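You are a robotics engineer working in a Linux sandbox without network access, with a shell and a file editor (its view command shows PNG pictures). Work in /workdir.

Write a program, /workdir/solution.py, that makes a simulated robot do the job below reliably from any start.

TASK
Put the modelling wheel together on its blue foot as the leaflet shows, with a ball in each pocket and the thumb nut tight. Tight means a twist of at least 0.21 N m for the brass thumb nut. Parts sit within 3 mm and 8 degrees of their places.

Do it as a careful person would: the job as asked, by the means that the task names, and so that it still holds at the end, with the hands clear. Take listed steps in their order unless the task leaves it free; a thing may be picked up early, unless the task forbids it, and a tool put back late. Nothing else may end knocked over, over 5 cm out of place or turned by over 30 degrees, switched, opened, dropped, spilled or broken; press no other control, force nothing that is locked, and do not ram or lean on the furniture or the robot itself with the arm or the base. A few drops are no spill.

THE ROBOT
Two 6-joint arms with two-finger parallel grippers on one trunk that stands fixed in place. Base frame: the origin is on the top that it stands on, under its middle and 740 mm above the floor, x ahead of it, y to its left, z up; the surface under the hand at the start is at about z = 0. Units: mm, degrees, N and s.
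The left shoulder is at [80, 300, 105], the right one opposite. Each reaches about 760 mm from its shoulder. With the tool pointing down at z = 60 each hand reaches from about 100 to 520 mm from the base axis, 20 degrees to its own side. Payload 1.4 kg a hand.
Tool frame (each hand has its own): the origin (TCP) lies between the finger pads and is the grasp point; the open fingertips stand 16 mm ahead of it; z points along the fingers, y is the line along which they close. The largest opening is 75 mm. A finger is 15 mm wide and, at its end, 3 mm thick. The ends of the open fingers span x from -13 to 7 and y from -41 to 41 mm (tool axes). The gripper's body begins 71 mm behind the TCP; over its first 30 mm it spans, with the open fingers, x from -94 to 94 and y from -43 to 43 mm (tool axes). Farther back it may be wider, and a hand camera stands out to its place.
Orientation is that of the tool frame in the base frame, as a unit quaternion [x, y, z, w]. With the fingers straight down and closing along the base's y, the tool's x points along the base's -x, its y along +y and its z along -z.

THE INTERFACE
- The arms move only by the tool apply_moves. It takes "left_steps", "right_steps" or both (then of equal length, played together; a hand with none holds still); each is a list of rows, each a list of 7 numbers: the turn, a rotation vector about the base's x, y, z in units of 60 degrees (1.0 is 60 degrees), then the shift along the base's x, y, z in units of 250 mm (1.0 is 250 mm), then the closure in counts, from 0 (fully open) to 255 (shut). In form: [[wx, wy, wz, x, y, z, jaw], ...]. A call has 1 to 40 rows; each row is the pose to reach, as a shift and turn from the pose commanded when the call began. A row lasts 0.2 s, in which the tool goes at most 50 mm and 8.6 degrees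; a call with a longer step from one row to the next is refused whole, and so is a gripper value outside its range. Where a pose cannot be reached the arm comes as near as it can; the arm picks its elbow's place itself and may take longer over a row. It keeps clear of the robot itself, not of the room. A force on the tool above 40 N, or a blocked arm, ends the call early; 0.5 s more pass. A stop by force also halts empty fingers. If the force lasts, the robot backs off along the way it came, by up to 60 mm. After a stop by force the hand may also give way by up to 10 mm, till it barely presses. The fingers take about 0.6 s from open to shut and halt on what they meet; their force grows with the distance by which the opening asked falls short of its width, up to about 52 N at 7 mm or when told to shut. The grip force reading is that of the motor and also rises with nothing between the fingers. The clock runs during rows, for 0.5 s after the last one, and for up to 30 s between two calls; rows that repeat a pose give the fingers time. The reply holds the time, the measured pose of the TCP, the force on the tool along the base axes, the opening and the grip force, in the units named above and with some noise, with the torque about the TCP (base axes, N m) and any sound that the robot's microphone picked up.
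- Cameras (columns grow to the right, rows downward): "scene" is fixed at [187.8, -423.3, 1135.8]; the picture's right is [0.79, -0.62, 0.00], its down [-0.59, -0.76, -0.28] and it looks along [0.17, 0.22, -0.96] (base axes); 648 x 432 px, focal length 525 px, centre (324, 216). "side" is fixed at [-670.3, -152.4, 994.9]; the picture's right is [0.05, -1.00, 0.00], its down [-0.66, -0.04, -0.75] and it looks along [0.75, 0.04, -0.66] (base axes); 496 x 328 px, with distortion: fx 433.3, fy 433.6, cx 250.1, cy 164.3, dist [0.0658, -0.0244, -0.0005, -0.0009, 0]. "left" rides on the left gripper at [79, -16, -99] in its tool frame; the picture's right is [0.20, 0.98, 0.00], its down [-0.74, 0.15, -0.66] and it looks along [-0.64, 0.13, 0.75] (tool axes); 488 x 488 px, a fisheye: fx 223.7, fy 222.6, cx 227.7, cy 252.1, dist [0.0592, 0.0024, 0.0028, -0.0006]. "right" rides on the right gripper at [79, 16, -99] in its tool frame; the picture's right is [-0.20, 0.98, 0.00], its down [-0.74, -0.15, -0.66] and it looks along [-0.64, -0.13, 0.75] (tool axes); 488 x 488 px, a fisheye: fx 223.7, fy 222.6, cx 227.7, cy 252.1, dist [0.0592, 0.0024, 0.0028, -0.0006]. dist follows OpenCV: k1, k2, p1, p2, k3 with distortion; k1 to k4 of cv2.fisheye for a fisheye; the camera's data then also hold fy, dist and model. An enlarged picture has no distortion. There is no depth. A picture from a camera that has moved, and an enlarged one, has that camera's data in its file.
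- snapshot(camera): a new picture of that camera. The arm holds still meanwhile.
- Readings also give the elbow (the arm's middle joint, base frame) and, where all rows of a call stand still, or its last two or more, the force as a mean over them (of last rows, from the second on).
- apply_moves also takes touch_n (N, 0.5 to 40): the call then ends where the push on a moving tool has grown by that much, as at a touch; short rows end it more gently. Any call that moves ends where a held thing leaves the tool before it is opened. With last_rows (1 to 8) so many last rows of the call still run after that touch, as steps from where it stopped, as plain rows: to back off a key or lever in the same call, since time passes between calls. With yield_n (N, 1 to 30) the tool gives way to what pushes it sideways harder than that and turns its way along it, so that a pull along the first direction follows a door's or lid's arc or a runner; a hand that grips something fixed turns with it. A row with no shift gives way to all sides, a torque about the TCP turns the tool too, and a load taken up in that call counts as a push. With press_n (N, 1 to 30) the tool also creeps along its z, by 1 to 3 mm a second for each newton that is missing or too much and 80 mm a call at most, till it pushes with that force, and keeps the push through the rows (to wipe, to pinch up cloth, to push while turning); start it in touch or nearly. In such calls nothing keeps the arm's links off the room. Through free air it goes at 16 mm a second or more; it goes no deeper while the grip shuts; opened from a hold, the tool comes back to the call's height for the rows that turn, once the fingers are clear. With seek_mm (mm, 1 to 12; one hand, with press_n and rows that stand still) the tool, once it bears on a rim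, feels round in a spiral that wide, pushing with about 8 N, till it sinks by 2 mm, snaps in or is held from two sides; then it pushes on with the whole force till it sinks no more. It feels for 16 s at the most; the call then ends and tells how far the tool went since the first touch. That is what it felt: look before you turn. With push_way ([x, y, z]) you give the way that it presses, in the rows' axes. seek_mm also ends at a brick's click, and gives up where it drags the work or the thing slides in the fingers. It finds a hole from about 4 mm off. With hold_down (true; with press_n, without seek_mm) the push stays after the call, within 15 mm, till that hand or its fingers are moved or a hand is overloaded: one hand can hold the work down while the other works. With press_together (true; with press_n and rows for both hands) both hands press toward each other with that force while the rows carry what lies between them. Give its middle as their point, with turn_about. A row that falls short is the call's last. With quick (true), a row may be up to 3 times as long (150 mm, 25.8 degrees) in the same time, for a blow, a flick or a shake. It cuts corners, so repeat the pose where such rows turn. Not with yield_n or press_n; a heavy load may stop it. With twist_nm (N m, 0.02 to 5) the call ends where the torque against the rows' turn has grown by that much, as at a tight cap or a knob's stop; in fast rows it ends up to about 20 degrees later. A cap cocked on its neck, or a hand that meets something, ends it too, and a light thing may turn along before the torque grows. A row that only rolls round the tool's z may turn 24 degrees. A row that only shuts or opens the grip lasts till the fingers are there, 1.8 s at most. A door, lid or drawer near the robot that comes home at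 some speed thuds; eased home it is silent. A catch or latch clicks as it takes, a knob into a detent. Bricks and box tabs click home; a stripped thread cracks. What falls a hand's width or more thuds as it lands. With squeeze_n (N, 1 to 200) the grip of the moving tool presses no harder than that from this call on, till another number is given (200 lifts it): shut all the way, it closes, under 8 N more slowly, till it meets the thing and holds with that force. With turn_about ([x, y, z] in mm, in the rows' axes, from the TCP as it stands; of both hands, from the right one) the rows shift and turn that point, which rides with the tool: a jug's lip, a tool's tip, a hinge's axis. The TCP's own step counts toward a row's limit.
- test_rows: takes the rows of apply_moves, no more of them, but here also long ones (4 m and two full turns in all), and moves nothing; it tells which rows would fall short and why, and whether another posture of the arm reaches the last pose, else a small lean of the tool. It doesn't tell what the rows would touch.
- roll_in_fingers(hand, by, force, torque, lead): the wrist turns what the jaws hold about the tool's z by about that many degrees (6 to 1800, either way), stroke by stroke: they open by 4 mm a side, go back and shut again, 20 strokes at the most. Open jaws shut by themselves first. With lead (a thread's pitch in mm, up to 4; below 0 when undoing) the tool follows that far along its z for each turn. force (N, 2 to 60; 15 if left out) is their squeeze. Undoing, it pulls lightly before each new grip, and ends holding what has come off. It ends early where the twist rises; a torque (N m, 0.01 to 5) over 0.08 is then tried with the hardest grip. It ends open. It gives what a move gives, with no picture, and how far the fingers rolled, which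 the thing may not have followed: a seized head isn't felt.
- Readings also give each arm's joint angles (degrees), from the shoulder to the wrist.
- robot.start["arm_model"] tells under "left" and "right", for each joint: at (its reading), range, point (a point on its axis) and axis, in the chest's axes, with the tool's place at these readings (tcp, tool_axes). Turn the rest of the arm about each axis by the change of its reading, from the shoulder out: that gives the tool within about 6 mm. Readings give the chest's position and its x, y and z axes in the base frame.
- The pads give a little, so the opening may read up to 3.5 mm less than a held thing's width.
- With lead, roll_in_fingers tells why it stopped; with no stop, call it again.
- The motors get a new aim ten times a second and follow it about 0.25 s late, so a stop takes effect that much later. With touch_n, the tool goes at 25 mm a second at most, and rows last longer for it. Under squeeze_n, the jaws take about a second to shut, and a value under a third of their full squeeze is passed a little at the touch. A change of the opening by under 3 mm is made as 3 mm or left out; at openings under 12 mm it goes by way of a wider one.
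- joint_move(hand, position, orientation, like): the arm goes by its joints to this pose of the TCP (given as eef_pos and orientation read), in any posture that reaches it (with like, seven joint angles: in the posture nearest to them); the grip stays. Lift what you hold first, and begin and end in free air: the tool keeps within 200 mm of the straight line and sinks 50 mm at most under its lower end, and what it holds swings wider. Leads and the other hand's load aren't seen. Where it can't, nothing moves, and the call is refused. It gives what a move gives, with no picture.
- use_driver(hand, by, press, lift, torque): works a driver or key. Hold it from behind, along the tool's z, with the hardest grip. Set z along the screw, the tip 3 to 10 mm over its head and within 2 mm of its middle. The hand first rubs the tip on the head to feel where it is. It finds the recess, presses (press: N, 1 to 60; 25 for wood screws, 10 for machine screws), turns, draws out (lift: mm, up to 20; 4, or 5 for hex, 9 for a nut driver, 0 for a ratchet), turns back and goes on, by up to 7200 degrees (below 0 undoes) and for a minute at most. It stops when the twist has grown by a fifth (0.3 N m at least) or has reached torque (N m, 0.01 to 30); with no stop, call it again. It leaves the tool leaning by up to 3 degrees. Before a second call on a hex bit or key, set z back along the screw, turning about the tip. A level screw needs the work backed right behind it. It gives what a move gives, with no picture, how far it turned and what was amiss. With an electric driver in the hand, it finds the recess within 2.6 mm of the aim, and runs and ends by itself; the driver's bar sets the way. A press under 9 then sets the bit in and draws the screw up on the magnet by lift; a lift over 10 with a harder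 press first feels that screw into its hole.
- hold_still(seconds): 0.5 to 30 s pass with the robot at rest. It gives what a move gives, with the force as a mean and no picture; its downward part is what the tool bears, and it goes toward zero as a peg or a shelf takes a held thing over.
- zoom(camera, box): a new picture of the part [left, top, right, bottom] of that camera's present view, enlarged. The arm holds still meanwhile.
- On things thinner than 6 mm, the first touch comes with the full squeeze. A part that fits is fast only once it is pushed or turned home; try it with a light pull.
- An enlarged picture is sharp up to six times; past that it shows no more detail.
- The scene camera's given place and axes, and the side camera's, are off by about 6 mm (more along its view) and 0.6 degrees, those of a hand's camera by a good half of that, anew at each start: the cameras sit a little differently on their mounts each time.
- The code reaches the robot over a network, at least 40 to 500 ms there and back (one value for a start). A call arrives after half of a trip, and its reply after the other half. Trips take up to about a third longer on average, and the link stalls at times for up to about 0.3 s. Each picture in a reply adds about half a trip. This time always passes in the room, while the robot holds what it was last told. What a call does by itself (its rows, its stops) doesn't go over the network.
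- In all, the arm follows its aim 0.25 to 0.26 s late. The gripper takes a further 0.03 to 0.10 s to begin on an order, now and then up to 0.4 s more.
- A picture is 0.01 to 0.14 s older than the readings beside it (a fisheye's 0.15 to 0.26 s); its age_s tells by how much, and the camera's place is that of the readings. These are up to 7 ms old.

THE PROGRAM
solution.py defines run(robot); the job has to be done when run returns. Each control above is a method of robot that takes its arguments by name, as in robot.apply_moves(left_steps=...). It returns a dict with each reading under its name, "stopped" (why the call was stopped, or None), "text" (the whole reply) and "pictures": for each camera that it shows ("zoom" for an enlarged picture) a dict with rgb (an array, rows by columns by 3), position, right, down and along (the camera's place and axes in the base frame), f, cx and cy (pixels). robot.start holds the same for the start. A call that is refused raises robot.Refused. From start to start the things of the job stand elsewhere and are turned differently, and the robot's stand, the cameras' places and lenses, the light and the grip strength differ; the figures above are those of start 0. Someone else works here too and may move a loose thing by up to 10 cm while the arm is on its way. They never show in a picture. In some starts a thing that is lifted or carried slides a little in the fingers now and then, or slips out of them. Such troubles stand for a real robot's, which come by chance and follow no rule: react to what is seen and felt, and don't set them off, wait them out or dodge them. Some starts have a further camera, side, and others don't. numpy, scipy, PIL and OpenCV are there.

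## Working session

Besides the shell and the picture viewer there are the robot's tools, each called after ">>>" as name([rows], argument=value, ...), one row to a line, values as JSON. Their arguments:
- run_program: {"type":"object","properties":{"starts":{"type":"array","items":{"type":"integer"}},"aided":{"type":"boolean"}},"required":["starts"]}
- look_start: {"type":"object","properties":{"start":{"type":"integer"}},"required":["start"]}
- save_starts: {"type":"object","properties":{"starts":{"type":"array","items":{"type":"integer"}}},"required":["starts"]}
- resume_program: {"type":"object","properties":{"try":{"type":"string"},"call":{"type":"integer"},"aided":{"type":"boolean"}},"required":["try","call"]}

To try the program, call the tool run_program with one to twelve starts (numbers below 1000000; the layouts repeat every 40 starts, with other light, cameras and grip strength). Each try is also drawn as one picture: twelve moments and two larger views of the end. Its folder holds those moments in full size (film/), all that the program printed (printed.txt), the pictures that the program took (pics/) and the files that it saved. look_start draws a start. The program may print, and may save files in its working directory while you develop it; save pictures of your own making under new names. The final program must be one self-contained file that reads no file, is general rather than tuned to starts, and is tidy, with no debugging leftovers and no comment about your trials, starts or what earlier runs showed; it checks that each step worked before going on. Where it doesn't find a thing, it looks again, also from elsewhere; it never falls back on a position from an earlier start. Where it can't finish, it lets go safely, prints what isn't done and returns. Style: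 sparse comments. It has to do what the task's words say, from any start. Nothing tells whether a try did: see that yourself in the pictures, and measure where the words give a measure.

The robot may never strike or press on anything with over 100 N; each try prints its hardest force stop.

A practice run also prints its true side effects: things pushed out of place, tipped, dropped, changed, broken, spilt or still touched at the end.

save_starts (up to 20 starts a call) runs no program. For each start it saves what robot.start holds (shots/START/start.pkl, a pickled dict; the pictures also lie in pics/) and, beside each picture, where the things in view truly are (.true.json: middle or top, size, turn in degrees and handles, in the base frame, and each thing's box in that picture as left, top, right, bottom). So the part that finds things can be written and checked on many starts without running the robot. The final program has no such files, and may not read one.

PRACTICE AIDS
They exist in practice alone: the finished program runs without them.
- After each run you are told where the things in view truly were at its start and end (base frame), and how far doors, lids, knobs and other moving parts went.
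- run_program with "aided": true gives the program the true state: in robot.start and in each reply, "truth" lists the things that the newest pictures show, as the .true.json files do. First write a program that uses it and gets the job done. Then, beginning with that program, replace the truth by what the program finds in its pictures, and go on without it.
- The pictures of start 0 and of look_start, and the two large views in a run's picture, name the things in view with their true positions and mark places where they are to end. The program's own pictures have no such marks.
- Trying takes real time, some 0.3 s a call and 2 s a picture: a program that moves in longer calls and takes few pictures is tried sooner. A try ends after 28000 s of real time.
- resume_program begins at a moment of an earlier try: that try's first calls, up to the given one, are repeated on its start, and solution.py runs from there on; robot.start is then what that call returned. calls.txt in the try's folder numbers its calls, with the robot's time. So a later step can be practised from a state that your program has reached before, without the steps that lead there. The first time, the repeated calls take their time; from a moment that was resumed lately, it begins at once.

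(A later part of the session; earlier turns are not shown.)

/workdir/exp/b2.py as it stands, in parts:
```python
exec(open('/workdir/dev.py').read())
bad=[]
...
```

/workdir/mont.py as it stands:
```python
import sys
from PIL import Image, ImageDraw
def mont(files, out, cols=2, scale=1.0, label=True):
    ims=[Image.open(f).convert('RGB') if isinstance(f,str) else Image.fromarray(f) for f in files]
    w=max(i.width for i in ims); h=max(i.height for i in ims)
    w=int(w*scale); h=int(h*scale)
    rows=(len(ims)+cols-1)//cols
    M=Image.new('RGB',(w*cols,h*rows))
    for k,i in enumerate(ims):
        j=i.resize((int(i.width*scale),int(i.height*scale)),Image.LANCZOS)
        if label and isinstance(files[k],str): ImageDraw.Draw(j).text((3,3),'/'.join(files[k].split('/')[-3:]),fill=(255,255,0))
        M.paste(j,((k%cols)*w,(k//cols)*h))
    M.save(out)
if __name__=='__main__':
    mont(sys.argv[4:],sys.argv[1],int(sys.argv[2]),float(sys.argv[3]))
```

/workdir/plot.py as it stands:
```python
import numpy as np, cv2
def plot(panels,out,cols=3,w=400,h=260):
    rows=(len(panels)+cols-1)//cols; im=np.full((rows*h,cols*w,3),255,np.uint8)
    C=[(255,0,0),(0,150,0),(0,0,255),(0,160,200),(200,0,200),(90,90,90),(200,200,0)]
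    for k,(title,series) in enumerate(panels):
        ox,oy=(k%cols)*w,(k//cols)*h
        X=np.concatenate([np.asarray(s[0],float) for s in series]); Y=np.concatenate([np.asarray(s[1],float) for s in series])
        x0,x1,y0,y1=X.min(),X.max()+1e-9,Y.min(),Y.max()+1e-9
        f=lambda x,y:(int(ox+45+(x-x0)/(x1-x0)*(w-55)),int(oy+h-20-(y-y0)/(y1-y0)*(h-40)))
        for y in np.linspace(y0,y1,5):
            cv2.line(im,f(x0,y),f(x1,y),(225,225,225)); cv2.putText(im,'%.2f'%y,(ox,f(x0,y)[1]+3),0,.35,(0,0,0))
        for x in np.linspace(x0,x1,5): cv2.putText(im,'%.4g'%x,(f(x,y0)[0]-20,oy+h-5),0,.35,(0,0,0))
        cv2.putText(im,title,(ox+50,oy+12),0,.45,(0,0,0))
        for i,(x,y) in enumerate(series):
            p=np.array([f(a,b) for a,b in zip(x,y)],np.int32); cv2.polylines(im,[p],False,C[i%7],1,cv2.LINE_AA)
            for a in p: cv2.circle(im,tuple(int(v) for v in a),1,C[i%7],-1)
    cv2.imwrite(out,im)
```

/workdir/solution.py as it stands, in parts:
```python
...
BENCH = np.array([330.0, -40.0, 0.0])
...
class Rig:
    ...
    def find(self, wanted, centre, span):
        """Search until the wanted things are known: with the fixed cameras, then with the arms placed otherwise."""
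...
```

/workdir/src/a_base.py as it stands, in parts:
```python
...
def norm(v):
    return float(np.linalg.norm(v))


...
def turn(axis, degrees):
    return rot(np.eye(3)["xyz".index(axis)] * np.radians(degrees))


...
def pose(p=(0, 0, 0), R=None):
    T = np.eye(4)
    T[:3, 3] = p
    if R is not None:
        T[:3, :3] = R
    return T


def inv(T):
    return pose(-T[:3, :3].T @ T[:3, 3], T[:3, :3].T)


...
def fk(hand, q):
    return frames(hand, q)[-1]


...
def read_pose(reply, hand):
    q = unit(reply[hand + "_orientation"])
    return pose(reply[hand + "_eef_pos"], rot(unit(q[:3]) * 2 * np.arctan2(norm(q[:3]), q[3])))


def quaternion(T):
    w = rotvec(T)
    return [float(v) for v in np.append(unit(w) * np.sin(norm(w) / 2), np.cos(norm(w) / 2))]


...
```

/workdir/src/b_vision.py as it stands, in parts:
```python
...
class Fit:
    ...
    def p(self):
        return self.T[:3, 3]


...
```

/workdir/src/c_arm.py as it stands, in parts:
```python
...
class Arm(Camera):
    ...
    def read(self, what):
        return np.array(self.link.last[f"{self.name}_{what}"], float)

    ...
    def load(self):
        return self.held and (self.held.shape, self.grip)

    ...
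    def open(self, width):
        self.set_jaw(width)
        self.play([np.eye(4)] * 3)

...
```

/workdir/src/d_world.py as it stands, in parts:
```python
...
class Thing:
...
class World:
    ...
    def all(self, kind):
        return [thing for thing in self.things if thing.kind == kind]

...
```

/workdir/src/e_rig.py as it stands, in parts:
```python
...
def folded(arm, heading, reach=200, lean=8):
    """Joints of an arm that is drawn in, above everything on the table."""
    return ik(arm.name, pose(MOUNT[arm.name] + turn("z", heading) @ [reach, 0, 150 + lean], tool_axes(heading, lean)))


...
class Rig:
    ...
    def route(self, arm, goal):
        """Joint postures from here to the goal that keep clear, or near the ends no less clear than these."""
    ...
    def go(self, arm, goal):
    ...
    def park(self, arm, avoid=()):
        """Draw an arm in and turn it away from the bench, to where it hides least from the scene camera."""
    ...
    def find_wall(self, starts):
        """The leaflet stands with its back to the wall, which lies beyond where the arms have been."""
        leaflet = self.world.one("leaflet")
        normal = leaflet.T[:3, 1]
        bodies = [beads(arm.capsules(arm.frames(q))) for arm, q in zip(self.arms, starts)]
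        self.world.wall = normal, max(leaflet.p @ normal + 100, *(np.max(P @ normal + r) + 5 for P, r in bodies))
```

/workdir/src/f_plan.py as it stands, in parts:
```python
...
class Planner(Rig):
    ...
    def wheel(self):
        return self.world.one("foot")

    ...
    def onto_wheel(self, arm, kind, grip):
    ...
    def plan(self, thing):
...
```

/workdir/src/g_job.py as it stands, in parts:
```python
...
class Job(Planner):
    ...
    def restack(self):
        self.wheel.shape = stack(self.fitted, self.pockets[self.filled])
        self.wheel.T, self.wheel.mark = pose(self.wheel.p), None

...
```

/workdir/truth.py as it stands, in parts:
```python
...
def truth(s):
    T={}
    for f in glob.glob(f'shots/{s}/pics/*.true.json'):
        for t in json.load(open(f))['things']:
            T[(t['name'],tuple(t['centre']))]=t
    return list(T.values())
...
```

```bash
cd /workdir && cat src/g_job.py exp/debug.py exp/e5.py dev.py
```

```text
# ---------------------------------------------------------------- the job

class Job(Planner):
    def __init__(self, robot):
        super().__init__(robot)
        self.fitted = []

    def survey(self):
        starts = [arm.q for arm in self.arms]
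        for arm in self.arms:
            self.go(arm, folded(arm, np.degrees(arm.q[0])))
        if not self.find({"leaflet": 1}, BENCH, 620):
            raise Trouble("the leaflet was not found")
        self.find_wall(starts)
        for arm in self.arms:
            self.park(arm)
        self.find(dict.fromkeys(["board", "foot", "plate", "top", "cage"], 1), BENCH + [70, -130, 0], 680)
        self.find({"nut": 1, "collar": 1, "ball": 6}, self.world.one("board").p, 440)

    def use(self, arm):
        self.park(self.other(arm))
        self.get_to_know(arm)

    def check(self, stopped):
        if stopped:
            raise Trouble(stopped)

    def take(self, thing):
        for _ in range(4):
            plan, planned = self.plan(thing), thing.T
            if not plan:
                raise Trouble(f"there is no way to take the {thing.kind}")
            arm = plan.arm
            self.use(arm)
            arm.set_jaw(plan.opening)
            self.go(arm, within_limits(arm.joints(shifted(carried(plan.T, planned, thing.T), HOVER * UP))))
            seen = self.look(arm, thing, 16)
            if seen is None:
                raise Trouble(f"the {thing.kind} is gone")
            if norm(seen[:3, 3] - planned[:3, 3]) < 8 and angle(seen[:3, 2], planned[:3, 2]) < 8:
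                break
        rise = UP * (9 + max(hull[:, 2].max() for hull in thing.shape.hulls(planned)) - apply(plan.T, PAD)[2])
        self.check(arm.line(shifted(carried(plan.T, planned, seen), rise)))
        seen = self.look(arm, thing, 6)
        if seen is None:
            raise Trouble(f"the {thing.kind} is gone")
        T = carried(plan.T, planned, seen)
        arm.settle(shifted(T, rise), 1.2)
        self.check(arm.line(T, 5, touch_n=10))
        arm.settle(T, 0.8)
        arm.shut()
        if abs(arm.opening + 1 - GRIPS[thing.kind][0]) > 4:
            raise Trouble(f"the {thing.kind} was missed")
        self.world.things.remove(thing)
        arm.held, arm.grip = thing, inv(T) @ seen
        self.check(arm.shift(30 * UP, 8))
        self.check_grip(arm)
        return arm

    def check_grip(self, arm):
        thing, T = arm.held, arm.tool @ arm.grip
        view = arm.view(np.vstack(thing.shape.hulls(T, 14)), self.covers(arm, thing))
        wobble = 0.01 if thing.shape.sphere else 4
        fits = search(view, thing.shape, [T], spread(8, thing.shape.grain), [3, 3, 3, wobble, wobble, 5])
        arm.grip = inv(arm.tool) @ fits[0].T
        return view, fits[0]

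    def lookout(self, arm, T):
        """The posture nearest a pose from which the hand's camera sees enough of the wheel."""
        for d in sorted(spread(170, 24), key=norm):
            q = within_limits(arm.joints(shifted(T, d + UP * min(norm(d), 8))))
            if self.sees(arm, q, self.wheel) > 0.1 and self.room(arm, [q], arm.opening, arm.load()).min() > 6:
                return q
        raise Trouble("the wheel cannot be seen past the load")

    def over_wheel(self, arm):
        kind = arm.held.kind
        plan = self.onto_wheel(arm, kind, arm.grip)
        part = inv(pose(self.wheel.p)) @ plan.T @ arm.grip
        self.go(arm, self.lookout(arm, shifted(plan.T, UP * (SPINDLE_TOP + 12 - SEAT[kind]))))
        wheel = self.look(arm, self.wheel)
        self.check_grip(arm)

        def at(z):
            return carried(shifted(part, UP * (z - SEAT[kind])), pose(), wheel) @ inv(arm.grip)

        self.check(arm.line(at(SPINDLE_TOP + 12)))
        self.check(arm.line(at(SPINDLE_TOP + 4), 4))
        if self.sees(arm, arm.q, self.wheel) > 0.07:
            again = self.look(arm, self.wheel, 6)
            wheel = wheel if again is None else again
        arm.settle(at(SPINDLE_TOP + 2.5))
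        return at

    def wiggle(self, arm, width):
        T, a = arm.tool, np.linspace(0, 7 * np.pi, 32)
        r = np.linspace(0.8, width, 32)
        path = np.column_stack([r * np.cos(a), r * np.sin(a), np.full(32, -1.0)])
        self.check(arm.follow([shifted(T, d) for d in path] + [T]))

    def lower(self, arm, at, heights):
        for z in heights:
            for width in (2.5, 3.5, 4.5, None):
                arm.line(at(z), 3, touch_n=7)
                LOG('lower', z, arm.tool[:3, 3] - at(z)[:3, 3])
                if arm.tool[2, 3] < at(z)[2, 3] + 2:
                    break
                if width is None:
                    raise Trouble("it does not slide on")
                self.wiggle(arm, width)

    def let_go(self, arm, rise):
        arm.open(GRIPS[arm.held.kind][0] + 8)
        arm.held = None
        self.check(arm.shift(rise * UP))

    def slide_on(self, arm):
        kind = arm.held.kind
        at = self.over_wheel(arm)
        self.lower(arm, at, [z for z in (83, 70, 62) if z > SEAT[kind] + 5] + [SEAT[kind] + 3, SEAT[kind] - 0.5])
        self.let_go(arm, 50)
        self.fitted.append(kind)
        self.restack()
        self.look(arm, self.wheel)

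    def restack(self):
        self.wheel.shape = stack(self.fitted, self.pockets[self.filled])
        self.wheel.T, self.wheel.mark = pose(self.wheel.p), None

    def look_at_cage(self, arm):
        cage = Thing("cage", pose(self.wheel.p + UP * SEAT["cage"], swing(POCKETS[0], self.pockets[0] * [1, 1, 0])))
        view = arm.view(np.vstack(cage.shape.hulls(cage.T, 20)), self.covers(arm))
        sure, fit = examine(view, cage, [SEAT["cage"]], 12)
        T = self.note(arm, view, cage, fit, [SEAT["cage"]])
        self.pockets = apply(cage.T, POCKETS) - cage.p
        return apply(T, POCKETS)

    def drop_ball(self, arm):
        plan = self.onto_wheel(arm, "ball", arm.grip)
        self.go(arm, arm.joints(shifted(plan.T, 25 * UP)))
        pocket = self.look_at_cage(arm)[plan.style]
        self.check_grip(arm)
        T = shifted(plan.T, pocket + 14 * UP - apply(plan.T @ arm.grip, 10 * UP))
        self.check(arm.line(shifted(T, 6 * UP), 6))
        arm.settle(shifted(T, 5 * UP), 1.0)
        arm.settle(T, 1.0, 1)
        self.let_go(arm, 30)
        self.filled[plan.style] = True
        self.restack()
        self.look_at_cage(arm)

    def set_down(self, arm):
        thing = arm.held
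        plan = self.onto_table(arm, thing.kind, arm.grip, thing.p)
        self.go(arm, arm.joints(shifted(plan.T, 25 * UP)))
        self.check(arm.line(shifted(plan.T, 5 * UP), 6, touch_n=7))
        arm.line(shifted(plan.T, -0.5 * UP), 2, touch_n=5)
        self.let_go(arm, 45)
        thing.T, thing.mark = pose(plan.style), None
        self.world.things.append(thing)

    def fetch(self, kind):
        while True:
            thing = min(self.world.all(kind), key=lambda t: norm(t.p - self.wheel.p))
            arm = self.take(thing)
            direct = self.onto_wheel(arm, kind, arm.grip)
            if direct and (kind == 'ball' or direct.cost + (lean_of(direct.T) / 30) ** 2 < 6):
                return arm
            self.set_down(arm)


# ---- dev instrumentation
import pickle, time, traceback
np.set_printoptions(precision=1, suppress=True, linewidth=220)
_log = open('log.txt', 'w'); _n = [0, 0]; _t0 = time.time()
def LOG(*a):
    print(f'[{_n[0]}]', *[round(float(x), 2) if isinstance(x, (float, np.floating)) else x for x in a], file=_log, flush=True)
def _wrap(cls, name):
    def deco(f):
        old = getattr(cls, name); setattr(cls, name, lambda *a, **k: f(old, *a, **k))
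    return deco
def SHOW(view, shape, T, tag):
    im = (255 * (view.rgb / 255.) ** .7 * (.75 + .25 * view.free[..., None])).astype(np.uint8)
    for u in model_edges(view, shape, T)[1]: cv2.circle(im, tuple(int(round(a)) for a in np.clip(u, -999, 9999)), 1, (255, 0, 255), -1)
    cv2.putText(im, f'{_n[0]} {tag}', (4, 40), 0, .7, (0, 255, 0), 2); _n[1] += 1
    cv2.imwrite(f'v{_n[0]:04d}_{_n[1]:03d}_{tag.split()[0]}.jpg', im[..., ::-1])
@_wrap(Link, 'call')
def _(old, self, name, **k):
    _n[0] += 1; r = old(self, name, **k)
    if name != 'zoom':
        h = k.get('hand') or ('left' if 'left_steps' in k else 'right'); rows = np.array(k.get(h + '_steps', [[0] * 7]))
        extra = [l for l in r['text'].split('\n') if not l.startswith(('clock', 'left_', 'right_', 'chest', 'right joints', 'left joints'))]
        LOG('   .', h[0], len(rows), rows[-1, 3:6] * 250, int(rows[-1, 6]), {a: b for a, b in k.items() if 'steps' not in a} or '', 'p', np.array(r[h + '_eef_pos']), 'F', np.array(r[h + '_force']), 'tz', r[h + '_wrist_torque'][2], 'w', r[h + '_opening'], 't', r['clock'], extra or '')
    return r
@_wrap(Rig, 'note')
def _(old, self, cam, view, thing, fit, floors):
    SHOW(view, thing.shape, fit.T, f'{thing.kind} {cam.name} {fit.quality:.2f}'); before = thing.p
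    T = old(self, cam, view, thing, fit, floors)
    LOG('note', cam.name, thing.kind, 'q', fit.quality, 'seen', fit.seen, 'shift', fit.p - before, 'tilt', tilt_of(fit.T), 'mark', thing.p, 'local', T[:3, 3] - thing.p, tilt_of(T))
    return T
@_wrap(Rig, 'get_to_know')
def _(old, self, arm):
    new = arm not in self.known_arms; old(self, arm)
    if new: LOG('calib', arm.name, arm.x[:3], np.degrees(arm.x[3:18]), arm.x[18:21], np.degrees(arm.x[21:]), 'mount', arm.mount[:3, 3] - camera_mount(arm.name)[:3, 3])
@_wrap(Planner, 'plan')
def _(old, self, thing):
    t = time.process_time(); c = old(self, thing)
    LOG('PLAN', thing.kind, thing.p, *((c.arm.name, c.cost, c.style, c.opening, np.degrees(c.arm.joints(c.T))) if c else ['none']), 'cpu', time.process_time() - t)
    return c
@_wrap(Job, 'check_grip')
def _(old, self, arm):
    g = arm.grip; view, fit = r = old(self, arm)
    SHOW(view, arm.held.shape, fit.T, f'held {arm.held.kind} {fit.quality:.2f}')
    LOG('grip', arm.held.kind, 'q', fit.quality, 'seen', fit.seen, 'b', belief(view, arm.held, fit), 'd', arm.grip[:3, 3] - g[:3, 3], np.degrees(rotvec(arm.grip[:3, :3] @ g[:3, :3].T)))
    return r
@_wrap(Trouble, '__init__')
def _(old, self, *a):
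    LOG('TROUBLE', *a); old(self, *a)
def run(robot):
    job = Job(robot)
    try:
        job.survey()
        job.use(job.main)
        job.slide_on(job.fetch("cage"))
        job.look_at_cage(job.main)
        for _ in range(6):
            job.drop_ball(job.fetch("ball"))
        job.slide_on(job.fetch("plate"))
        job.slide_on(job.fetch("collar"))
        arm = job.fetch("nut")
        at = job.over_wheel(arm)
        LOG('STATE', repr((arm.x.tolist(), arm.mount.tolist(), arm.grip.tolist(), at(76).tolist(), job.wheel.p.tolist())))
    except Exception:
        LOG(traceback.format_exc()); print(traceback.format_exc()[-700:])
    print('real', time.time() - _t0, 'cpu', time.process_time())
import sys,glob,pickle,time
sys.path.insert(0,'/workdir')
for _f in sorted(glob.glob('/workdir/src/*.py')): exec(compile(open(_f).read(),_f,'exec'))
from mont import mont
from plot import plot
from scipy.optimize import least_squares
np.set_printoptions(precision=2,suppress=True,linewidth=200)
def mkview(e):
    p=e['pic']; cov=[apply(inv(camera_mount(e['cam'])),h) for h in hand_hulls(e['read'][e['cam']+'_opening'])] if e['cam'] in HANDS else ()
    return View(p['rgb'],p['f'],(p['cx'],p['cy']),camera_pose(p),cov)
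def draw(v,S,T,im=None,g=.7,col=(255,0,255)):
    if im is None: im=(255*(v.rgb/255.)**g*(.75+.25*v.free[...,None])).astype(np.uint8)
    for u in model_edges(v,S,T)[1]: cv2.circle(im,tuple(int(round(a)) for a in np.clip(u,-999,9999)),1,col,-1)
    return im
def truepose(t):
    n=t['name'].split()[-1]; c=np.array(t['centre'],float)
    if n=='ball': return pose(c-[0,0,10])
    return pose(c-[0,0,t['size'][2]/2],turn('z',t['yaw']))
```

```bash
cd /workdir && cat truth.py && ls shots/9 shots/9/pics && python3 -c "
import json;d=json.load(open('shots/9/pics/000_scene.true.json'));print(type(d));print(json.dumps(d)[:1500])"
```

```text
import json,glob,sys
def truth(s):
    T={}
    for f in glob.glob(f'shots/{s}/pics/*.true.json'):
        for t in json.load(open(f))['things']:
            T[(t['name'],tuple(t['centre']))]=t
    return list(T.values())
if __name__=='__main__':
  sh={'brass ball cage':'cage','steel ball':'b','aluminium turning plate':'plate','steel collar':'collar','round plywood top':'top','brass thumb nut':'nut','iron wheel foot':'foot','bearing board':'board','leaflet':'leaf'}
  for s in map(int,sys.argv[1:]):
    T=truth(s); T.sort(key=lambda t:t['name'])
    print(s,' | '.join(f"{sh.get(t['name'],t['name'])} {','.join(str(int(v)) for v in t['centre'])}"+(f" t{t['tilt']}" if t['tilt'] and t['name']!='steel ball' else '') for t in T))
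    print('    ',{sh.get(t['name'],t['name']):'x'.join(str(int(v)) for v in t['size'][1:]) for t in T})
shots/9:
pics
start.pkl

shots/9/pics:
000_left.json
000_left.png
000_left.true.json
000_right.json
000_right.png
000_right.true.json
000_scene.json
000_scene.png
000_scene.true.json
000_side.json
000_side.png
000_side.true.json
<class 'dict'>
{"time_s": 0.0, "things": [{"name": "brass ball cage", "centre": [415.0, 35.0, 24.0], "size": [117.0, 117.0, 19.0], "yaw": -90.0, "tilt": 0, "foot_top_z": [14.0, 33.0], "box": [362, 303, 418, 360]}, {"name": "steel ball", "centre": [231.0, 85.0, 10.0], "size": [20.0, 20.0, 20.0], "yaw": 150.0, "tilt": 0, "foot_top_z": [0.0, 20.0], "box": [455, 279, 464, 288]}, {"name": "steel ball", "centre": [188.0, 91.0, 10.0], "size": [20.0, 20.0, 20.0], "yaw": -2.0, "tilt": 0, "foot_top_z": [0.0, 20.0], "box": [469, 266, 478, 275]}, {"name": "steel ball", "centre": [332.0, 223.0, 10.0], "size": [20.0, 20.0, 20.0], "yaw": 51.0, "tilt": 0, "foot_top_z": [0.0, 20.0], "box": [479, 356, 489, 366]}, {"name": "steel ball", "centre": [416.0, -222.0, 10.0], "size": [20.0, 20.0, 20.0], "yaw": 103.0, "tilt": 0, "foot_top_z": [0.0, 20.0], "box": [296, 252, 305, 260]}, {"name": "steel ball", "centre": [393.0, -147.0, 10.0], "size": [20.0, 20.0, 20.0], "yaw": -170.0, "tilt": 0, "foot_top_z": [0.0, 20.0], "box": [328, 265, 337, 274]}, {"name": "steel ball", "centre": [489.0, -261.0, 10.0], "size": [20.0, 20.0, 20.0], "yaw": -45.0, "tilt": 0, "foot_top_z": [0.0, 20.0], "box": [261, 264, 270, 273]}, {"name": "aluminium turning plate", "centre": [209.0, -429.0, 12.0], "size": [136.0, 136.0, 24.0], "yaw": 67.0, "tilt": 0, "foot_top_z": [0.0, 24.0], "box": [285, 127, 322, 167]}, {"name": "steel collar", "centre": [421.0, -88.0, 5.0], "size": [28.0, 28.0, 9.0], "yaw":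 1.0, "tilt": 0, "foot_top_z": [0.0, 9.0],
```

```bash
cd /workdir && cat > exp/p1.py <<'EOF'
exec(open('/workdir/dev.py').read())
from truth import truth
KIND={'brass ball cage':'cage','steel ball':'ball','aluminium turning plate':'plate','steel collar':'collar','round plywood top':'top','brass thumb nut':'nut','iron wheel foot':'foot','bearing board':'board','leaflet':'leaflet'}
class Stub:
    class Refused(Exception): pass
    def __init__(s,n): s.start=pickle.load(open(f'/workdir/shots/{n}/start.pkl','rb'))
def setq(job,arm,q):
    T=fk(arm.name,q); job.link.last[arm.name+'_eef_pos']=T[:3,3].tolist(); job.link.last[arm.name+'_orientation']=quaternion(T)
def mkjob(n):
    job=Job(Stub(n))
    for t in truth(n):
        k=KIND.get(t['name'])
        if k: job.world.things.append(Thing(k,pose([*t['centre'][:2],t['foot_top_z'][0]],turn('z',0 if k=='ball' else t['yaw']))))
    job.find_wall([a.q for a in job.arms])
    job.go=lambda arm,q:(job.route(arm,q),setq(job,arm,q))
    for a in job.arms:
        job.go(a,folded(a,0)); job.park(a)
    return job
if __name__=='__main__':
  for n in map(int,sys.argv[1:]):
    try: job=mkjob(n)
    except Exception as e: print(n,'skip',repr(e)); continue
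    out=[]; t0=time.time()
    if not job.wheel: print(n,'no foot'); continue
    for k in ['cage']+['ball']*6+['plate','collar','nut','top']:
        th=min(job.world.all(k),key=lambda t:norm(t.p-job.wheel.p),default=None)
        if not th: out.append(k+'?')
        else:
            c=job.plan(th)
            job.world.things.remove(th)
            if c:
                d=job.onto_wheel(c.arm,k,inv(c.T)@th.T)
                out.append(f'{k[:2]}:{c.arm.name[0]}{c.style[1]}/{c.cost:.1f}/{d.cost:.1f}')
            else: out.append(f'{k}:NONE{th.p.round()}'); d=None
        if k=='ball': job.filled[d.style if th and d else job.filled.index(False)]=True
        else: job.fitted.append(k)
        job.restack()
    print(n,' '.join(out),f'{time.time()-t0:.0f}s',flush=True)
EOF
(python3 exp/p1.py 0 1 2 3 4 5 6 7 8 9 > /tmp/a.txt 2>&1 &  python3 exp/p1.py 10 11 12 13 14 15 16 17 18 19 > /tmp/b.txt 2>&1; wait); cat /tmp/a.txt /tmp/b.txt
```

```text
0 ca:r8/0.4/0.0 ball:NONE[340. -77.  -5.] ba:r16/0.4/0.3 ba:r16/1.1/0.9 ba:r-8/1.2/1.1 ba:r8/1.9/1.9 ba:r16/2.3/2.0 pl:r24/1.4/0.4 collar:NONE[199. 195.  -5.] nu:r8/0.1/0.0 to:r52/7.7/2.4 19s
1 ca:r8/0.1/0.0 ba:r8/0.0/0.0 ba:r8/0.5/0.4 ba:r8/0.6/0.6 ba:r-16/5.8/1.5 ba:r16/1.7/1.6 ba:r24/2.4/2.0 pl:r8/0.1/0.0 co:r16/0.5/0.1 nu:r8/0.1/0.0 to:r24/1.4/0.4 17s
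2 ca:r8/0.4/0.0 ball:NONE[408. -86.  -5.] ba:r0/0.7/0.3 ba:r16/1.0/0.9 ba:r-8/1.2/1.1 ba:r24/2.2/1.9 ba:r16/2.2/2.0 pl:r8/0.1/0.0 co:r8/0.1/0.0 nu:r16/0.5/0.1 to:r72/14.5/4.9 16s
3 ca:r8/0.2/0.0 ba:r8/0.3/0.0 ba:r32/1.3/0.4 ba:r-8/0.9/0.7 ba:r16/1.4/1.3 ba:r-8/2.1/1.8 ba:r16/2.1/2.0 pl:r8/0.1/0.0 co:r8/0.1/0.0 nut:NONE[260. 185.  -6.] to:r72/13.7/4.8 17s
4 ca:r16/0.5/0.1 ba:r8/0.2/0.1 ba:r8/0.2/0.2 ba:r16/1.4/1.0 ba:r16/1.2/1.1 ba:r32/2.7/1.9 ba:r44/3.6/1.9 pl:r8/0.1/0.0 co:r0/0.1/0.0 nu:r8/0.1/0.0 to:r32/2.6/0.8 17s
5 ca:r8/0.1/0.0 ba:r8/0.1/0.0 ba:r8/0.5/0.5 ba:r8/0.6/0.6 ba:r-8/1.9/1.5 ba:r8/1.6/1.6 ba:r-8/2.1/2.0 pl:r16/0.5/0.1 co:r8/0.3/0.0 nu:r8/0.1/0.0 to:r44/5.4/1.6 17s
6 ca:r16/0.5/0.1 ba:r8/0.2/0.1 ba:r8/0.2/0.2 ba:r16/1.1/1.0 ba:r8/1.1/1.0 ba:r44/3.6/1.9 ball:NONE[279. 309.  -6.] pl:r8/0.1/0.0 co:r38/3.9/1.1 nu:r8/0.1/0.0 to:r24/1.4/0.4 18s
7 ca:r32/2.6/0.8 ba:r8/0.1/0.0 ba:r-8/0.3/0.3 ba:r8/0.8/0.7 ba:r32/2.9/1.3 ba:l8/4.5/1.7 ba:r44/3.6/2.0 pl:r8/0.1/0.0 co:l-8/6.6/inf nut:NONE[239. 240.  -6.] to:r24/1.4/0.4 21s
8 ca:r8/0.1/0.0 ba:r8/0.2/0.1 ba:r-8/0.3/0.2 ba:r8/0.9/0.9 ba:r8/1.2/1.1 ba:r8/1.9/1.8 ba:r24/2.4/1.9 pl:r8/0.1/0.0 co:r8/0.1/0.0 nu:r8/0.1/0.0 to:r32/2.7/0.8 16s
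9 ca:r16/0.5/0.1 ba:r8/0.2/0.1 ba:r8/0.2/0.2 ba:r8/1.0/1.0 ba:r16/1.5/1.1 ba:r8/1.9/1.9 ba:r38/3.1/1.9 pl:r8/0.1/0.0 co:r8/0.1/0.0 nu:r32/3.5/0.8 to:r24/1.4/0.4 18s
10 ca:r32/2.7/0.8 ball:NONE[404. -77.  -5.] ba:r8/0.4/0.2 ba:r16/1.0/0.9 ba:r8/1.2/1.1 ba:r-8/1.9/1.9 ba:r8/2.0/2.0 pl:r16/0.5/0.1 co:r8/0.1/0.0 nu:r16/0.5/0.1 to:r52/7.7/2.4 18s
11 ca:r8/0.2/0.0 ba:r8/0.3/0.0 ba:r-8/0.6/0.3 ba:r8/0.9/0.7 ba:r-8/1.3/1.3 ba:r8/1.8/1.8 ba:r8/2.1/2.0 pl:r16/0.5/0.1 co:r16/0.5/0.1 nu:r16/0.5/0.1 to:r60/10.5/3.2 16s
12 ca:r16/0.5/0.1 ba:r8/0.2/0.1 ba:r-8/0.2/0.1 ba:r24/1.4/1.0 ba:r8/1.2/1.0 ba:r32/3.2/1.9 ba:r24/2.3/1.9 pl:r8/0.1/0.0 co:r24/1.4/0.4 nu:r8/0.1/0.0 to:r66/12.4/4.0 16s
13 ca:r16/0.6/0.1 ba:r8/0.2/0.1 ba:r8/0.2/0.2 ba:r8/1.0/1.0 ba:r8/1.1/1.0 ba:r16/2.1/1.9 ba:r38/3.1/1.9 pl:r8/0.1/0.0 co:r8/0.1/0.0 nu:r38/3.9/1.1 to:r16/0.5/0.1 17s
14 ca:r16/0.8/0.1 ba:r8/0.2/0.1 ba:r8/0.2/0.2 ba:r8/1.0/1.0 ba:r38/5.6/1.0 ba:r8/1.9/1.9 ba:r16/2.1/1.9 pl:r8/0.1/0.0 co:r8/0.1/0.0 nu:r8/0.1/0.0 to:r16/0.5/0.1 17s
15 ca:l8/8.3/inf ba:r8/0.3/0.1 ba:r8/0.4/0.2 ba:r16/1.1/1.0 ba:r24/1.7/1.0 ba:r24/2.3/1.9 ba:r32/2.7/1.9 pl:r8/0.1/0.0 co:r8/0.1/0.0 nu:r8/0.1/0.0 to:r24/1.4/0.4 17s
16 ca:r16/0.5/0.1 ba:r8/0.2/0.1 ba:r8/0.2/0.2 ba:r0/1.9/1.0 ba:r8/1.1/1.0 ba:r-8/6.8/1.9 ba:r-8/5.0/1.9 pl:r8/0.1/0.0 co:r44/5.4/1.6 nu:r8/0.1/0.0 to:r16/0.5/0.1 20s
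17 cage:NONE[344. 163.  -6.] ba:r0/0.5/0.3 ba:r8/0.6/0.3 ba:r0/1.9/0.9 ba:r24/1.7/1.3 ba:r8/1.8/1.8 ba:r16/2.2/2.0 pl:r8/0.4/0.0 co:r8/0.3/0.0 nu:r8/0.1/0.0 top:NONE[ 824. -384.    0.] 17s
18 ca:r16/0.7/0.1 ball:NONE[300. -84.  -5.] ba:r8/0.2/0.2 ba:r8/1.0/1.0 ba:r8/1.1/1.0 ba:r16/2.1/1.9 ba:r38/3.1/1.9 pl:r8/0.1/0.0 co:r8/0.1/0.0 nu:r38/3.9/1.1 to:r24/1.4/0.4 19s
19 ca:r8/0.4/0.0 ba:r8/0.3/0.1 ba:r8/0.3/0.2 ba:r-8/1.3/0.9 ba:r8/1.2/1.1 ba:r16/2.0/1.9 ba:r8/2.0/2.0 pl:r8/0.1/0.0 co:r16/0.5/0.1 nu:r38/3.9/1.1 to:r66/12.3/4.0 18s
```

```bash
cd /workdir && python3 - <<'EOF'
s=open('src/g_job.py').read()
s=s.replace('''        self.find(dict.fromkeys(["board", "foot", "plate", "top", "cage"], 1), BENCH + [70, -130, 0], 680)
''','''        for kinds in (["board", "foot"], ["plate", "top", "cage"]):
            self.find(dict.fromkeys(kinds, 1), BENCH + [70, -130, 0], 680)
''')
open('src/g_job.py','w').write(s)
s=open('exp/p1.py').read()
s=s.replace("t['foot_top_z'][0]]","t['centre'][2]-10 if k=='ball' else max(t['foot_top_z'][0],0)]")
open('exp/p1.py','w').write(s)
EOF
cat src/*.py exp/debug.py exp/e5.py > solution.py
```

```text
(no output)
```

>>> run_program(starts=[9], aided=true)

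```text
start 9: the program ran to its end; ended at 182 s after 124 calls; force stops 0; side effects: none; picture: runs/009_start9/film.png
truly, at the start (base frame, mm): brass ball cage middle [415.0, 35.0, 24.0], turned -90.0 degrees; steel ball middle [231.0, 85.0, 10.0], turned 150.0 degrees; steel ball middle [188.0, 91.0, 10.0], turned -2.0 degrees; steel ball middle [332.0, 223.0, 10.0], turned 51.0 degrees; steel ball middle [416.0, -222.0, 10.0], turned 103.0 degrees; steel ball middle [393.0, -147.0, 10.0], turned -170.0 degrees; steel ball middle [489.0, -261.0, 10.0], turned -45.0 degrees; aluminium turning plate middle [209.0, -429.0, 12.0], turned 67.0 degrees; steel collar middle [421.0, -88.0, 5.0], turned 1.0 degrees; round plywood top middle [485.0, -572.0, 48.0], turned 139.0 degrees; brass thumb nut middle [399.0, 176.0, 20.0], turned 124.0 degrees; iron wheel foot middle [280.0, -180.0, 44.0], turned -90.0 degrees; bearing board middle [368.0, 72.0, 13.0], turned -90.0 degrees; leaflet middle [657.0, -179.0, 133.0], turned -93.0 degrees
truly, at the end (base frame, mm): brass ball cage middle [280.0, -180.0, 32.0], turned -105.0 degrees; steel ball middle [231.0, 85.0, 10.0], turned 150.0 degrees; steel ball middle [188.0, 91.0, 10.0], turned -2.0 degrees; steel ball middle [332.0, 223.0, 10.0], turned 51.0 degrees; steel ball middle [323.0, -192.0, 32.0], turned 126.0 degrees; steel ball middle [312.0, -149.0, 32.0], turned -168.0 degrees; steel ball middle [269.0, -137.0, 32.0], turned -1.0 degrees; aluminium turning plate middle [209.0, -429.0, 12.0], turned 67.0 degrees; steel collar middle [421.0, -88.0, 5.0], turned 1.0 degrees; round plywood top middle [485.0, -572.0, 48.0], turned 139.0 degrees; brass thumb nut middle [399.0, 176.0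, 20.0], turned 124.0 degrees; bearing board middle [367.0, 72.0, 13.0], turned -90.0 degrees; iron wheel foot middle [280.0, -180.0, 44.0], turned -90.0 degrees
Traceback (most recent call last):
  File "solution.py", line 1610, in run
    job.drop_ball(job.fetch("ball"))
                  ~~~~~~~~~^^^^^^^^
  File "solution.py", line 1548, in fetch
    arm = self.take(thing)
  File "solution.py", line 1422, in take
    raise Trouble(f"the {thing.kind} is gone")
<run_path>.Trouble: the ball is gone

real 138.64086484909058 cpu 33.048854829
```

```bash
cd /workdir && awk -F'[][]' '$2>=27' runs/009_start9/log.txt | cut -c1-190 | head -130
```

```text
[27]    . r 22 [199.9 -27.8  14.2] 99  p [ 355.1 -134.2  153.8] F [-0.8 -1.  -0.1] tz -0.03 w 46.0 t 56.0 
[28] note right foot q 1.0 seen 1.0 shift [-1.2  0.1 -0.2] tilt 0.22 mark [ 283.3 -172.3   -0. ] local [-0.5  0.1  0. ] 0.03
[28] calib right [ 8.5 11.7  1.3] [ 0.1 -0.6  0.1  0.   0.1 -0.   0.5  1.4 -1.3  0.   0.   0.1  0.3  1.6 -0. ] [ 0.  -0.5  0. ] [ 0.   0.3 -0.9] mount [-1.   3.6 -1.8]
[28] PLAN cage [413.3  43.2  14. ] right 0.51 (7, 16) 48 [ 43.6  43.  -26.3 -34.3  -2.3   0.4] cpu 1.06
[29]    . r 13 [ 49.6 171.2 -61. ] 92  p [403.1  37.9  93.3] F [-2.1 -2.1 -0.9] tz 0.05 w 49.0 t 60.8 
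[30] note right cage q 0.98 seen 0.99 shift [ 5.9 -0.7  0.4] tilt 0.08 mark [413.2  44.4  14. ] local [0.5 0.6 0.1] 0.03
[31]    . r 5 [  7.7  -1.  -37.9] 92  p [410.   37.3  55.4] F [-1.3 -1.4  0.3] tz 0.06 w 49.0 t 62.7 
[32] note right cage q 0.96 seen 0.9 shift [ 1.6 -0.5  0.1] tilt 0.05 mark [413.1  44.7  14. ] local [ 0.7 -0.3  0. ] 0.02
[33]    . r 2 [ 1.9 -1.6 -0.1] 92  p [411.9  36.   52.6] F [1.1 0.8 0.4] tz 0.01 w 49.0 t 64.0 
[34]    . r 2 [ 0.  -0.3  2.7] 92  p [412.6  35.6  54.9] F [0.  0.1 0. ] tz -0.02 w 49.0 t 65.1 
[35]    . r 4 [ -0.6   0.3 -11.6] 92 {'touch_n': 10} p [413.   36.5  47.5] F [ 0.2 -0.2  0.6] tz 0.0 w 49.0 t 66.5 
[36]    . r 2 [-1.  -0.6 -4.2] 92  p [412.1  35.5  41.5] F [ 0.9  1.  -0.1] tz -0.01 w 49.0 t 67.5 
[37]    . r 2 [-0.1  0.4  1.8] 92  p [411.9  35.7  41.2] F [1.4 2.6 0.4] tz 0.0 w 49.0 t 68.6 
[38]    . r 2 [0.1 0.2 2.1] 92  p [412.7  36.3  42.7] F [ 0.4 -0.4 -0.5] tz 0.0 w 49.0 t 69.6 
[39]    . r 3 [0. 0. 0.] 255 {'squeeze_n': 200} p [412.6  35.7  43.8] F [-2.  -0.5 -0.1] tz -0.04 w 31.5 t 71.1 
[40]    . r 5 [-0.2 -0.4 30. ] 255  p [410.7  33.7  70.1] F [ 0.   0.3 -3.6] tz -0.01 w 31.5 t 72.7 
[41] grip cage q 0.96 seen 0.77 b 0.96 d [ 1.   0.  -0.4] [ 0.3  0.  -0. ]
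[42]    . r 15 [-132.9 -210.8   57.3] 255  p [ 277.6 -175.8  131.4] F [ 0.4  0.3 -2.8] tz -0.03 w 31.5 t 76.7 
[43] note right foot q 1.0 seen 0.39 shift [ 0.6 -0.4  0.3] tilt 0.03 mark [ 280.6 -171.    -0. ] local [ 0.4 -0.4  0.1] 0.0
[44] grip cage q 0.95 seen 0.77 b 0.95 d [ 0. -0. -0.] [-0.  0.  0.]
[45]    . r 2 [ 0.9 -1.7 -3.8] 255  p [ 278.1 -179.   127.5] F [ 0.4  0.2 -1.8] tz 0.0 w 31.5 t 78.3 
[46]    . r 4 [ 0.4  1.6 -7.9] 255  p [ 279.3 -177.5  120.8] F [ 0.2 -0.4 -1.9] tz 0.02 w 31.5 t 79.7 
[47] note right foot q 0.98 seen 0.38 shift [-0.3  0.4  0.1] tilt 0.01 mark [ 280.6 -170.9   -0. ] local [-0.2  0.3  0.1] 0.0
[48]    . r 2 [-1.5  0.9 -2.7] 255  p [ 277.  -176.3  117.1] F [ 0.6  0.1 -2.9] tz 0.02 w 31.5 t 81.0 
[49]    . r 2 [ 0.8 -0.3  1. ] 255  p [ 277.6 -176.6  117.2] F [ 0.2  0.2 -3.2] tz -0.01 w 31.5 t 82.1 
[50]    . r 2 [ 0.2 -0.   0.9] 255  p [ 278.2 -176.2  118.3] F [-1.4 -0.2 -2.4] tz 0.01 w 31.5 t 83.1 
[51]    . r 4 [-0.3 -0.4 -7.7] 255 {'touch_n': 7} p [ 277.8 -177.2  111.1] F [-0.3  1.  -2.3] tz 0.01 w 31.5 t 84.5 
[51] lower 83 [-0.1 -0.6  0.5]
[52]    . r 6 [  0.2   0.7 -13.5] 255 {'touch_n': 7} p [ 277.4 -176.1   98.6] F [ 0.   0.5 -2.4] tz 0.02 w 31.5 t 86.4 
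[52] lower 70 [-0.6  0.4  1. ]
[53]    . r 5 [ 0.6 -0.3 -9.1] 255 {'touch_n': 7} p [ 278.  -177.5   89.9] F [-0.2  0.6 -1.7] tz 0.01 w 31.5 t 88.0 
[53] lower 62 [-0.  -1.   0.4]
[54]    . r 14 [  0.2   1.3 -37.5] 255 {'touch_n': 7} p [ 277.8 -175.7   51.6] F [-0.5  0.  -3. ] tz 0.02 w 31.5 t 91.5 
[54] lower 25.0 [-0.4  0.5 -0.7]
[55]    . r 2 [ 0.4 -0.5 -2.8] 255 {'touch_n': 7} p [ 277.8 -175.9   49.7] F [0.1 0.  4. ] tz -0.02 w 31.5 t 92.5 
[55] lower 21.5 [-0.4  0.3  0.9]
[56]    . r 2 [0. 0. 0.] 119  p [ 280.1 -175.2   49.7] F [ 0.1 -0.2  0.9] tz -0.02 w 40.5 t 93.7 
[57]    . r 6 [-0.3 -0.3 50.2] 119  p [ 281.7 -175.1  100. ] F [-0.5  0.3 -0.7] tz 0.0 w 40.5 t 95.6 
[58] note right foot q 0.85 seen 1.0 shift [-0.3 -0.1  0.4] tilt 0.03 mark [ 280.2 -171.2    0. ] local [0.1 0.1 0.2] 0.01
[59] note right cage q 0.86 seen 1.0 shift [-0.   0.2  0.3] tilt 0.1 mark [ 280.  -171.1   22. ] local [0.1 0.1 0.2] 0.04
[59] PLAN ball [ 392.5 -136.5    0. ] right 0.08 (0, 8) 36 [ 24.5  24.9   7.  -41.2  -2.3  -2.3] cpu 1.44
[60]    . r 8 [109.4  30.8 -28.3] 133  p [ 390.6 -144.4   70.4] F [-1.9 -1.  -0.7] tz 0.0 w 35.4 t 99.9 
[61] note right ball q 0.83 seen 1.0 shift [ 0.2 -1.   0.2] tilt 0.0 mark [ 392.7 -136.7    0. ] local [ 0.1 -0.6  0.3] 0.0
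[62]    . r 4 [  0.9  -0.7 -29.6] 133  p [ 390.6 -144.9   40.7] F [-1.5 -1.2 -0.5] tz 0.0 w 35.4 t 101.7 
[63] note right ball q 0.6 seen 1.0 shift [ 0.5 -0.7 -0.4] tilt 0.0 mark [ 392.7 -136.8   -0. ] local [ 0.5 -0.4 -0.5] 0.0
[64]    . r 2 [ 1.4 -0.2 -0.7] 133  p [ 391.  -145.1   40.2] F [-1.1  0.1  0. ] tz 0.03 w 35.4 t 103.0 
[65]    . r 5 [  1.1   0.1 -19.3] 133 {'touch_n': 10} p [ 394.5 -145.2   22.9] F [-0.3 -0.1  0.5] tz -0.04 w 35.4 t 104.7 
[66]    . r 2 [-2.4  0.2 -2. ] 133  p [ 391.3 -144.8   19.2] F [-0.9 -0.2  1.2] tz 0.01 w 35.4 t 105.7 
[67]    . r 2 [ 0.8 -0.2  1.7] 133  p [ 392.4 -144.3   20.9] F [-1.7 -0.8 -1.8] tz 0.01 w 35.4 t 106.7 
[68]    . r 3 [0. 0. 0.] 255 {'squeeze_n': 200} p [ 392.7 -144.6   21. ] F [-0.3 -0.1  0.7] tz 0.0 w 17.9 t 108.2 
[69]    . r 5 [-0.2 -0.1 30.1] 255  p [ 392.1 -145.    49.8] F [ 0.   0.  -0.7] tz 0.02 w 17.9 t 109.8 
[70] grip ball q 0.83 seen 0.5 b 0.82 d [-0.3 -0.4  0.5] [ 0. -0.  0.]
[71]    . r 9 [-83.5  -0.7  24.2] 255  p [ 306.9 -145.2   75. ] F [ 1.   0.5 -0.1] tz 0.0 w 17.9 t 113.5 
[72] note right cage q 0.83 seen 0.92 shift [0.1 1.1 0.3] tilt 0.08 mark [ 280.3 -169.8   22. ] local [ 0.1 -0.   0.2] 0.02
[73] grip ball q 0.74 seen 0.48 b 0.8 d [-0.   0.  -0.1] [-0.  0. -0.]
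[74]    . r 5 [  1.9   0.7 -21. ] 255  p [ 308.6 -144.8   55.5] F [-0.1 -0.8  0.9] tz 0.0 w 17.9 t 115.9 
[75]    . r 2 [ 0.2  0.3 -2.5] 255  p [ 309.2 -144.5   52.8] F [-0.8 -0.5 -0.6] tz -0.03 w 17.9 t 117.0 
[76]    . r 2 [-0.3  0.  -4.8] 255  p [ 309.1 -143.8   48.4] F [0.2 1.1 0.7] tz 0.01 w 17.9 t 118.0 
[77]    . r 2 [0. 0. 0.] 160  p [ 309.4 -144.3   48.3] F [0.3 0.  0.1] tz 0.02 w 28.1 t 119.2 
[78]    . r 4 [-0.1 -0.2 30.1] 160  p [ 310.3 -144.3   76.1] F [ 1.  -0.1 -0.8] tz 0.02 w 28.1 t 120.7 
[79] note right cage q 0.81 seen 0.99 shift [0.3 0.8 0.5] tilt 0.11 mark [ 280.6 -170.1   22.1] local [ 0.1 -0.   0.3] 0.02
[79] PLAN ball [ 416.3 -210.8    0. ] right 0.34 (0, 8) 36 [ 11.9  24.5   7.7 -41.4  -1.8   0.1] cpu 1.54
[80]    . r 8 [104.7 -75.8  -4.4] 133  p [ 416.  -220.8   73.1] F [-1.7  0.1 -0.7] tz -0.01 w 36.1 t 125.0 
[81] note right ball q 0.81 seen 1.0 shift [ 0.8 -1.2  0.3] tilt 0.0 mark [ 416.5 -211.3    0.2] local [ 0.4 -0.7 -0. ] 0.0
[82]    . r 4 [  0.   -0.5 -32.2] 133  p [ 414.7 -221.7   42.3] F [-0.3 -1.   0.2] tz 0.0 w 36.1 t 126.7 
[83] note right ball q 0.69 seen 1.0 shift [ 0.4 -0.8 -0.5] tilt 0.0 mark [ 416.6 -211.5    0.1] local [ 0.3 -0.5 -0.4] 0.0
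[84]    . r 2 [ 1.2  0.4 -1.8] 133  p [ 415.6 -221.    39.7] F [-1.8 -0.2 -1.3] tz 0.02 w 36.1 t 128.1 
[85]    . r 5 [  0.4  -0.3 -18.3] 133 {'touch_n': 10} p [ 415.9 -220.2   22.7] F [-1.3 -0.6 -0.3] tz 0.01 w 36.1 t 129.7 
[86]    . r 2 [ 0.1 -1.1 -1.3] 133  p [ 415.9 -220.5   20.8] F [-0.1 -0.1 -0.4] tz 0.0 w 36.1 t 130.7 
[87]    . r 2 [ 0.1 -0.8  0.6] 133  p [ 415.5 -221.6   19.5] F [0.4 0.  0.3] tz -0.01 w 36.1 t 131.8 
[88]    . r 2 [0.5 0.3 1.9] 133  p [ 416.4 -222.    20.4] F [-0.3  0.2 -1.6] tz -0.02 w 36.1 t 132.8 
[89]    . r 3 [0. 0. 0.] 255 {'squeeze_n': 200} p [ 416.2 -221.9   20.3] F [-0.6  0.3  0.8] tz 0.03 w 17.9 t 134.2 
[90]    . r 5 [-0.2 -0.  30.1] 255  p [ 417.  -222.2   51. ] F [-0.4 -1.3 -1.3] tz -0.02 w 17.9 t 135.9 
[91] grip ball q 0.96 seen 0.48 b 0.84 d [-1.2 -0.2 -0.8] [ 0. -0.  0.]
[92]    . r 9 [-95.9  33.7  20.3] 255  p [ 321.5 -187.8   71.9] F [ 0.9 -0.1 -0.6] tz -0.02 w 17.9 t 140.0 
[93] note right cage q 0.86 seen 0.92 shift [-0.9  0.2  1.2] tilt 0.13 mark [ 279.9 -170.8   22.1] local [-0.1  0.1  0.7] 0.03
[94] grip ball q 0.52 seen 0.48 b 0.64 d [-0.3 -0.1  0.4] [-0.  -0.   0.1]
[95]    . r 5 [ -1.4  -0.4 -19.1] 255  p [ 319.5 -188.2   54.6] F [-0.1  0.4 -0.6] tz -0.02 w 17.9 t 142.3 
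[96]    . r 2 [ 0.6  0.  -2.8] 255  p [ 320.  -188.4   50.3] F [0.8 0.1 0.4] tz 0.04 w 17.9 t 143.3 
[97]    . r 2 [0.1 0.2 1.5] 255  p [ 321.3 -188.1   51.4] F [-0.7 -0.8 -0.4] tz -0.02 w 17.9 t 144.3 
[98]    . r 2 [-1.2 -0.1  0.4] 255  p [ 319.7 -188.8   51.7] F [ 1.8  1.  -0.7] tz 0.01 w 17.9 t 145.4 
[99]    . r 2 [ 0.4  0.7 -4.9] 255  p [ 319.9 -188.8   48.4] F [-0.9 -0.9 -0.3] tz 0.0 w 17.9 t 146.4 
[100]    . r 2 [0. 0. 0.] 160  p [ 320.1 -188.2   47.7] F [-1.2  0.5 -0.2] tz 0.02 w 28.1 t 147.6 
[101]    . r 4 [-0.2 -0.1 30.1] 160  p [ 319.6 -188.5   75.7] F [ 0.6  0.9 -0.2] tz 0.0 w 28.1 t 149.1 
[102] note right cage q 0.83 seen 0.98 shift [-0.2 -0.   0.8] tilt 0.19 mark [ 280.3 -171.    22.1] local [-0.1  0.1  0.4] 0.03
[102] PLAN ball [ 493.  -246.6    0. ] right 0.79 (0, 8) 36 [  4.6  39.7 -16.5 -32.6  -0.6   7.6] cpu 1.65
[103]    . r 10 [171.5 -69.1  -2.9] 133  p [ 488.8 -259.6   75.7] F [-1.9 -0.1 -0.8] tz 0.02 w 36.1 t 154.0 
[104] note right ball q 0.62 seen 1.0 shift [-2.1 -3.2 -0.2] tilt 0.0 mark [ 492.8 -247.6   -0.9] local [-0.9 -1.4  0.7] 0.0
[105]    . r 4 [  0.7  -1.2 -34.2] 133  p [ 491.1 -259.1   42.2] F [ 1.3  0.3 -0.5] tz -0.01 w 36.1 t 155.8 
[106] note right ball q 0.83 seen 1.0 shift [-0.9 -1.  -0.1] tilt 0.0 mark [ 492.7 -247.8   -1.1] local [-0.5 -0.5  0.1] 0.0
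[107]    . r 2 [-1.5 -1.4 -1.6] 133  p [ 490.5 -260.1   40.5] F [-0.4  0.4  1.2] tz 0.0 w 36.1 t 157.1 
[108]    . r 5 [ -0.7  -0.4 -18.9] 133 {'touch_n': 10} p [ 487.8 -260.5   19.1] F [ 1.8  0.4 -0.3] tz -0.01 w 36.1 t 158.8 
[109]    . r 2 [2.  0.  2.5] 133  p [ 491.7 -259.6   23.1] F [-2.4 -0.3  0. ] tz -0.01 w 36.1 t 159.8 
[110]    . r 2 [-1.9 -0.9 -1.5] 133  p [ 490.4 -261.6   22.3] F [ 0.2 -0.5  0.3] tz -0.04 w 36.1 t 160.8 
[111]    . r 2 [-0.6  1.1 -0.7] 133  p [ 489.6 -260.2   22. ] F [ 0.8  0.3 -0.3] tz 0.0 w 36.1 t 161.9 
[112]    . r 3 [0. 0. 0.] 255 {'squeeze_n': 200} p [ 488.9 -259.4   21. ] F [ 1.4 -0.2  1.1] tz -0.01 w 17.9 t 163.3 
[113]    . r 5 [-0.3  0.1 30.1] 255  p [ 488.4 -260.    48.8] F [ 0.3  0.8 -0.6] tz 0.0 w 17.9 t 164.9 
[114] grip ball q 0.79 seen 0.5 b 0.72 d [-2.5 -0.4  0.4] [-0. -0. -0.]
[115]    . r 17 [-224.8  125.7   24.4] 255  p [ 265.4 -135.    75.9] F [-0.5 -0.3 -0.3] tz -0.01 w 17.9 t 170.0 
[116] note right cage q 0.81 seen 0.86 shift [1.  0.  0.3] tilt 0.13 mark [ 281.3 -170.8   22. ] local [ 0.  -0.1  0.2] 0.04
[117] grip ball q 0.8 seen 0.52 b 0.8 d [ 0.8  0.2 -0.7] [-0.  -0.   0.1]
[118]    . r 5 [ -0.    1.2 -23.4] 255  p [ 264.8 -134.    52. ] F [-0.3 -0.2  0.4] tz -0.03 w 17.9 t 172.4 
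[119]    . r 2 [ 0.6  0.2 -5.5] 255  p [ 265.3 -133.5   46.8] F [0.3 0.1 0.2] tz 0.0 w 17.9 t 173.5 
[120]    . r 2 [0. 0. 0.] 160  p [ 264.6 -133.    46.3] F [0.2 0.1 0.5] tz 0.02 w 28.1 t 174.7 
[121]    . r 4 [-0.1 -0.2 30.1] 160  p [ 264.7 -133.4   74.9] F [ 0.6  0.4 -0.2] tz 0.01 w 28.1 t 176.2 
[122] note right cage q 0.8 seen 0.91 shift [0.6 0.7 0.6] tilt 0.13 mark [ 280.8 -170.    22.1] local [ 0.1 -0.2  0.4] 0.05
[122] PLAN ball [231.3  93.8   0. ] right 1.77 (0, 16) 36 [ 66.5  32.5  -5.3 -34.9  13.2  69.1] cpu 1.89
[123]    . r 12 [-37.4 222.7  -1.1] 133  p [226.9  90.5  75.8] F [ 0.   0.8 -0.1] tz -0.02 w 36.1 t 181.7 
[124] TROUBLE the ball is gone
[124] Traceback (most recent call last):
```

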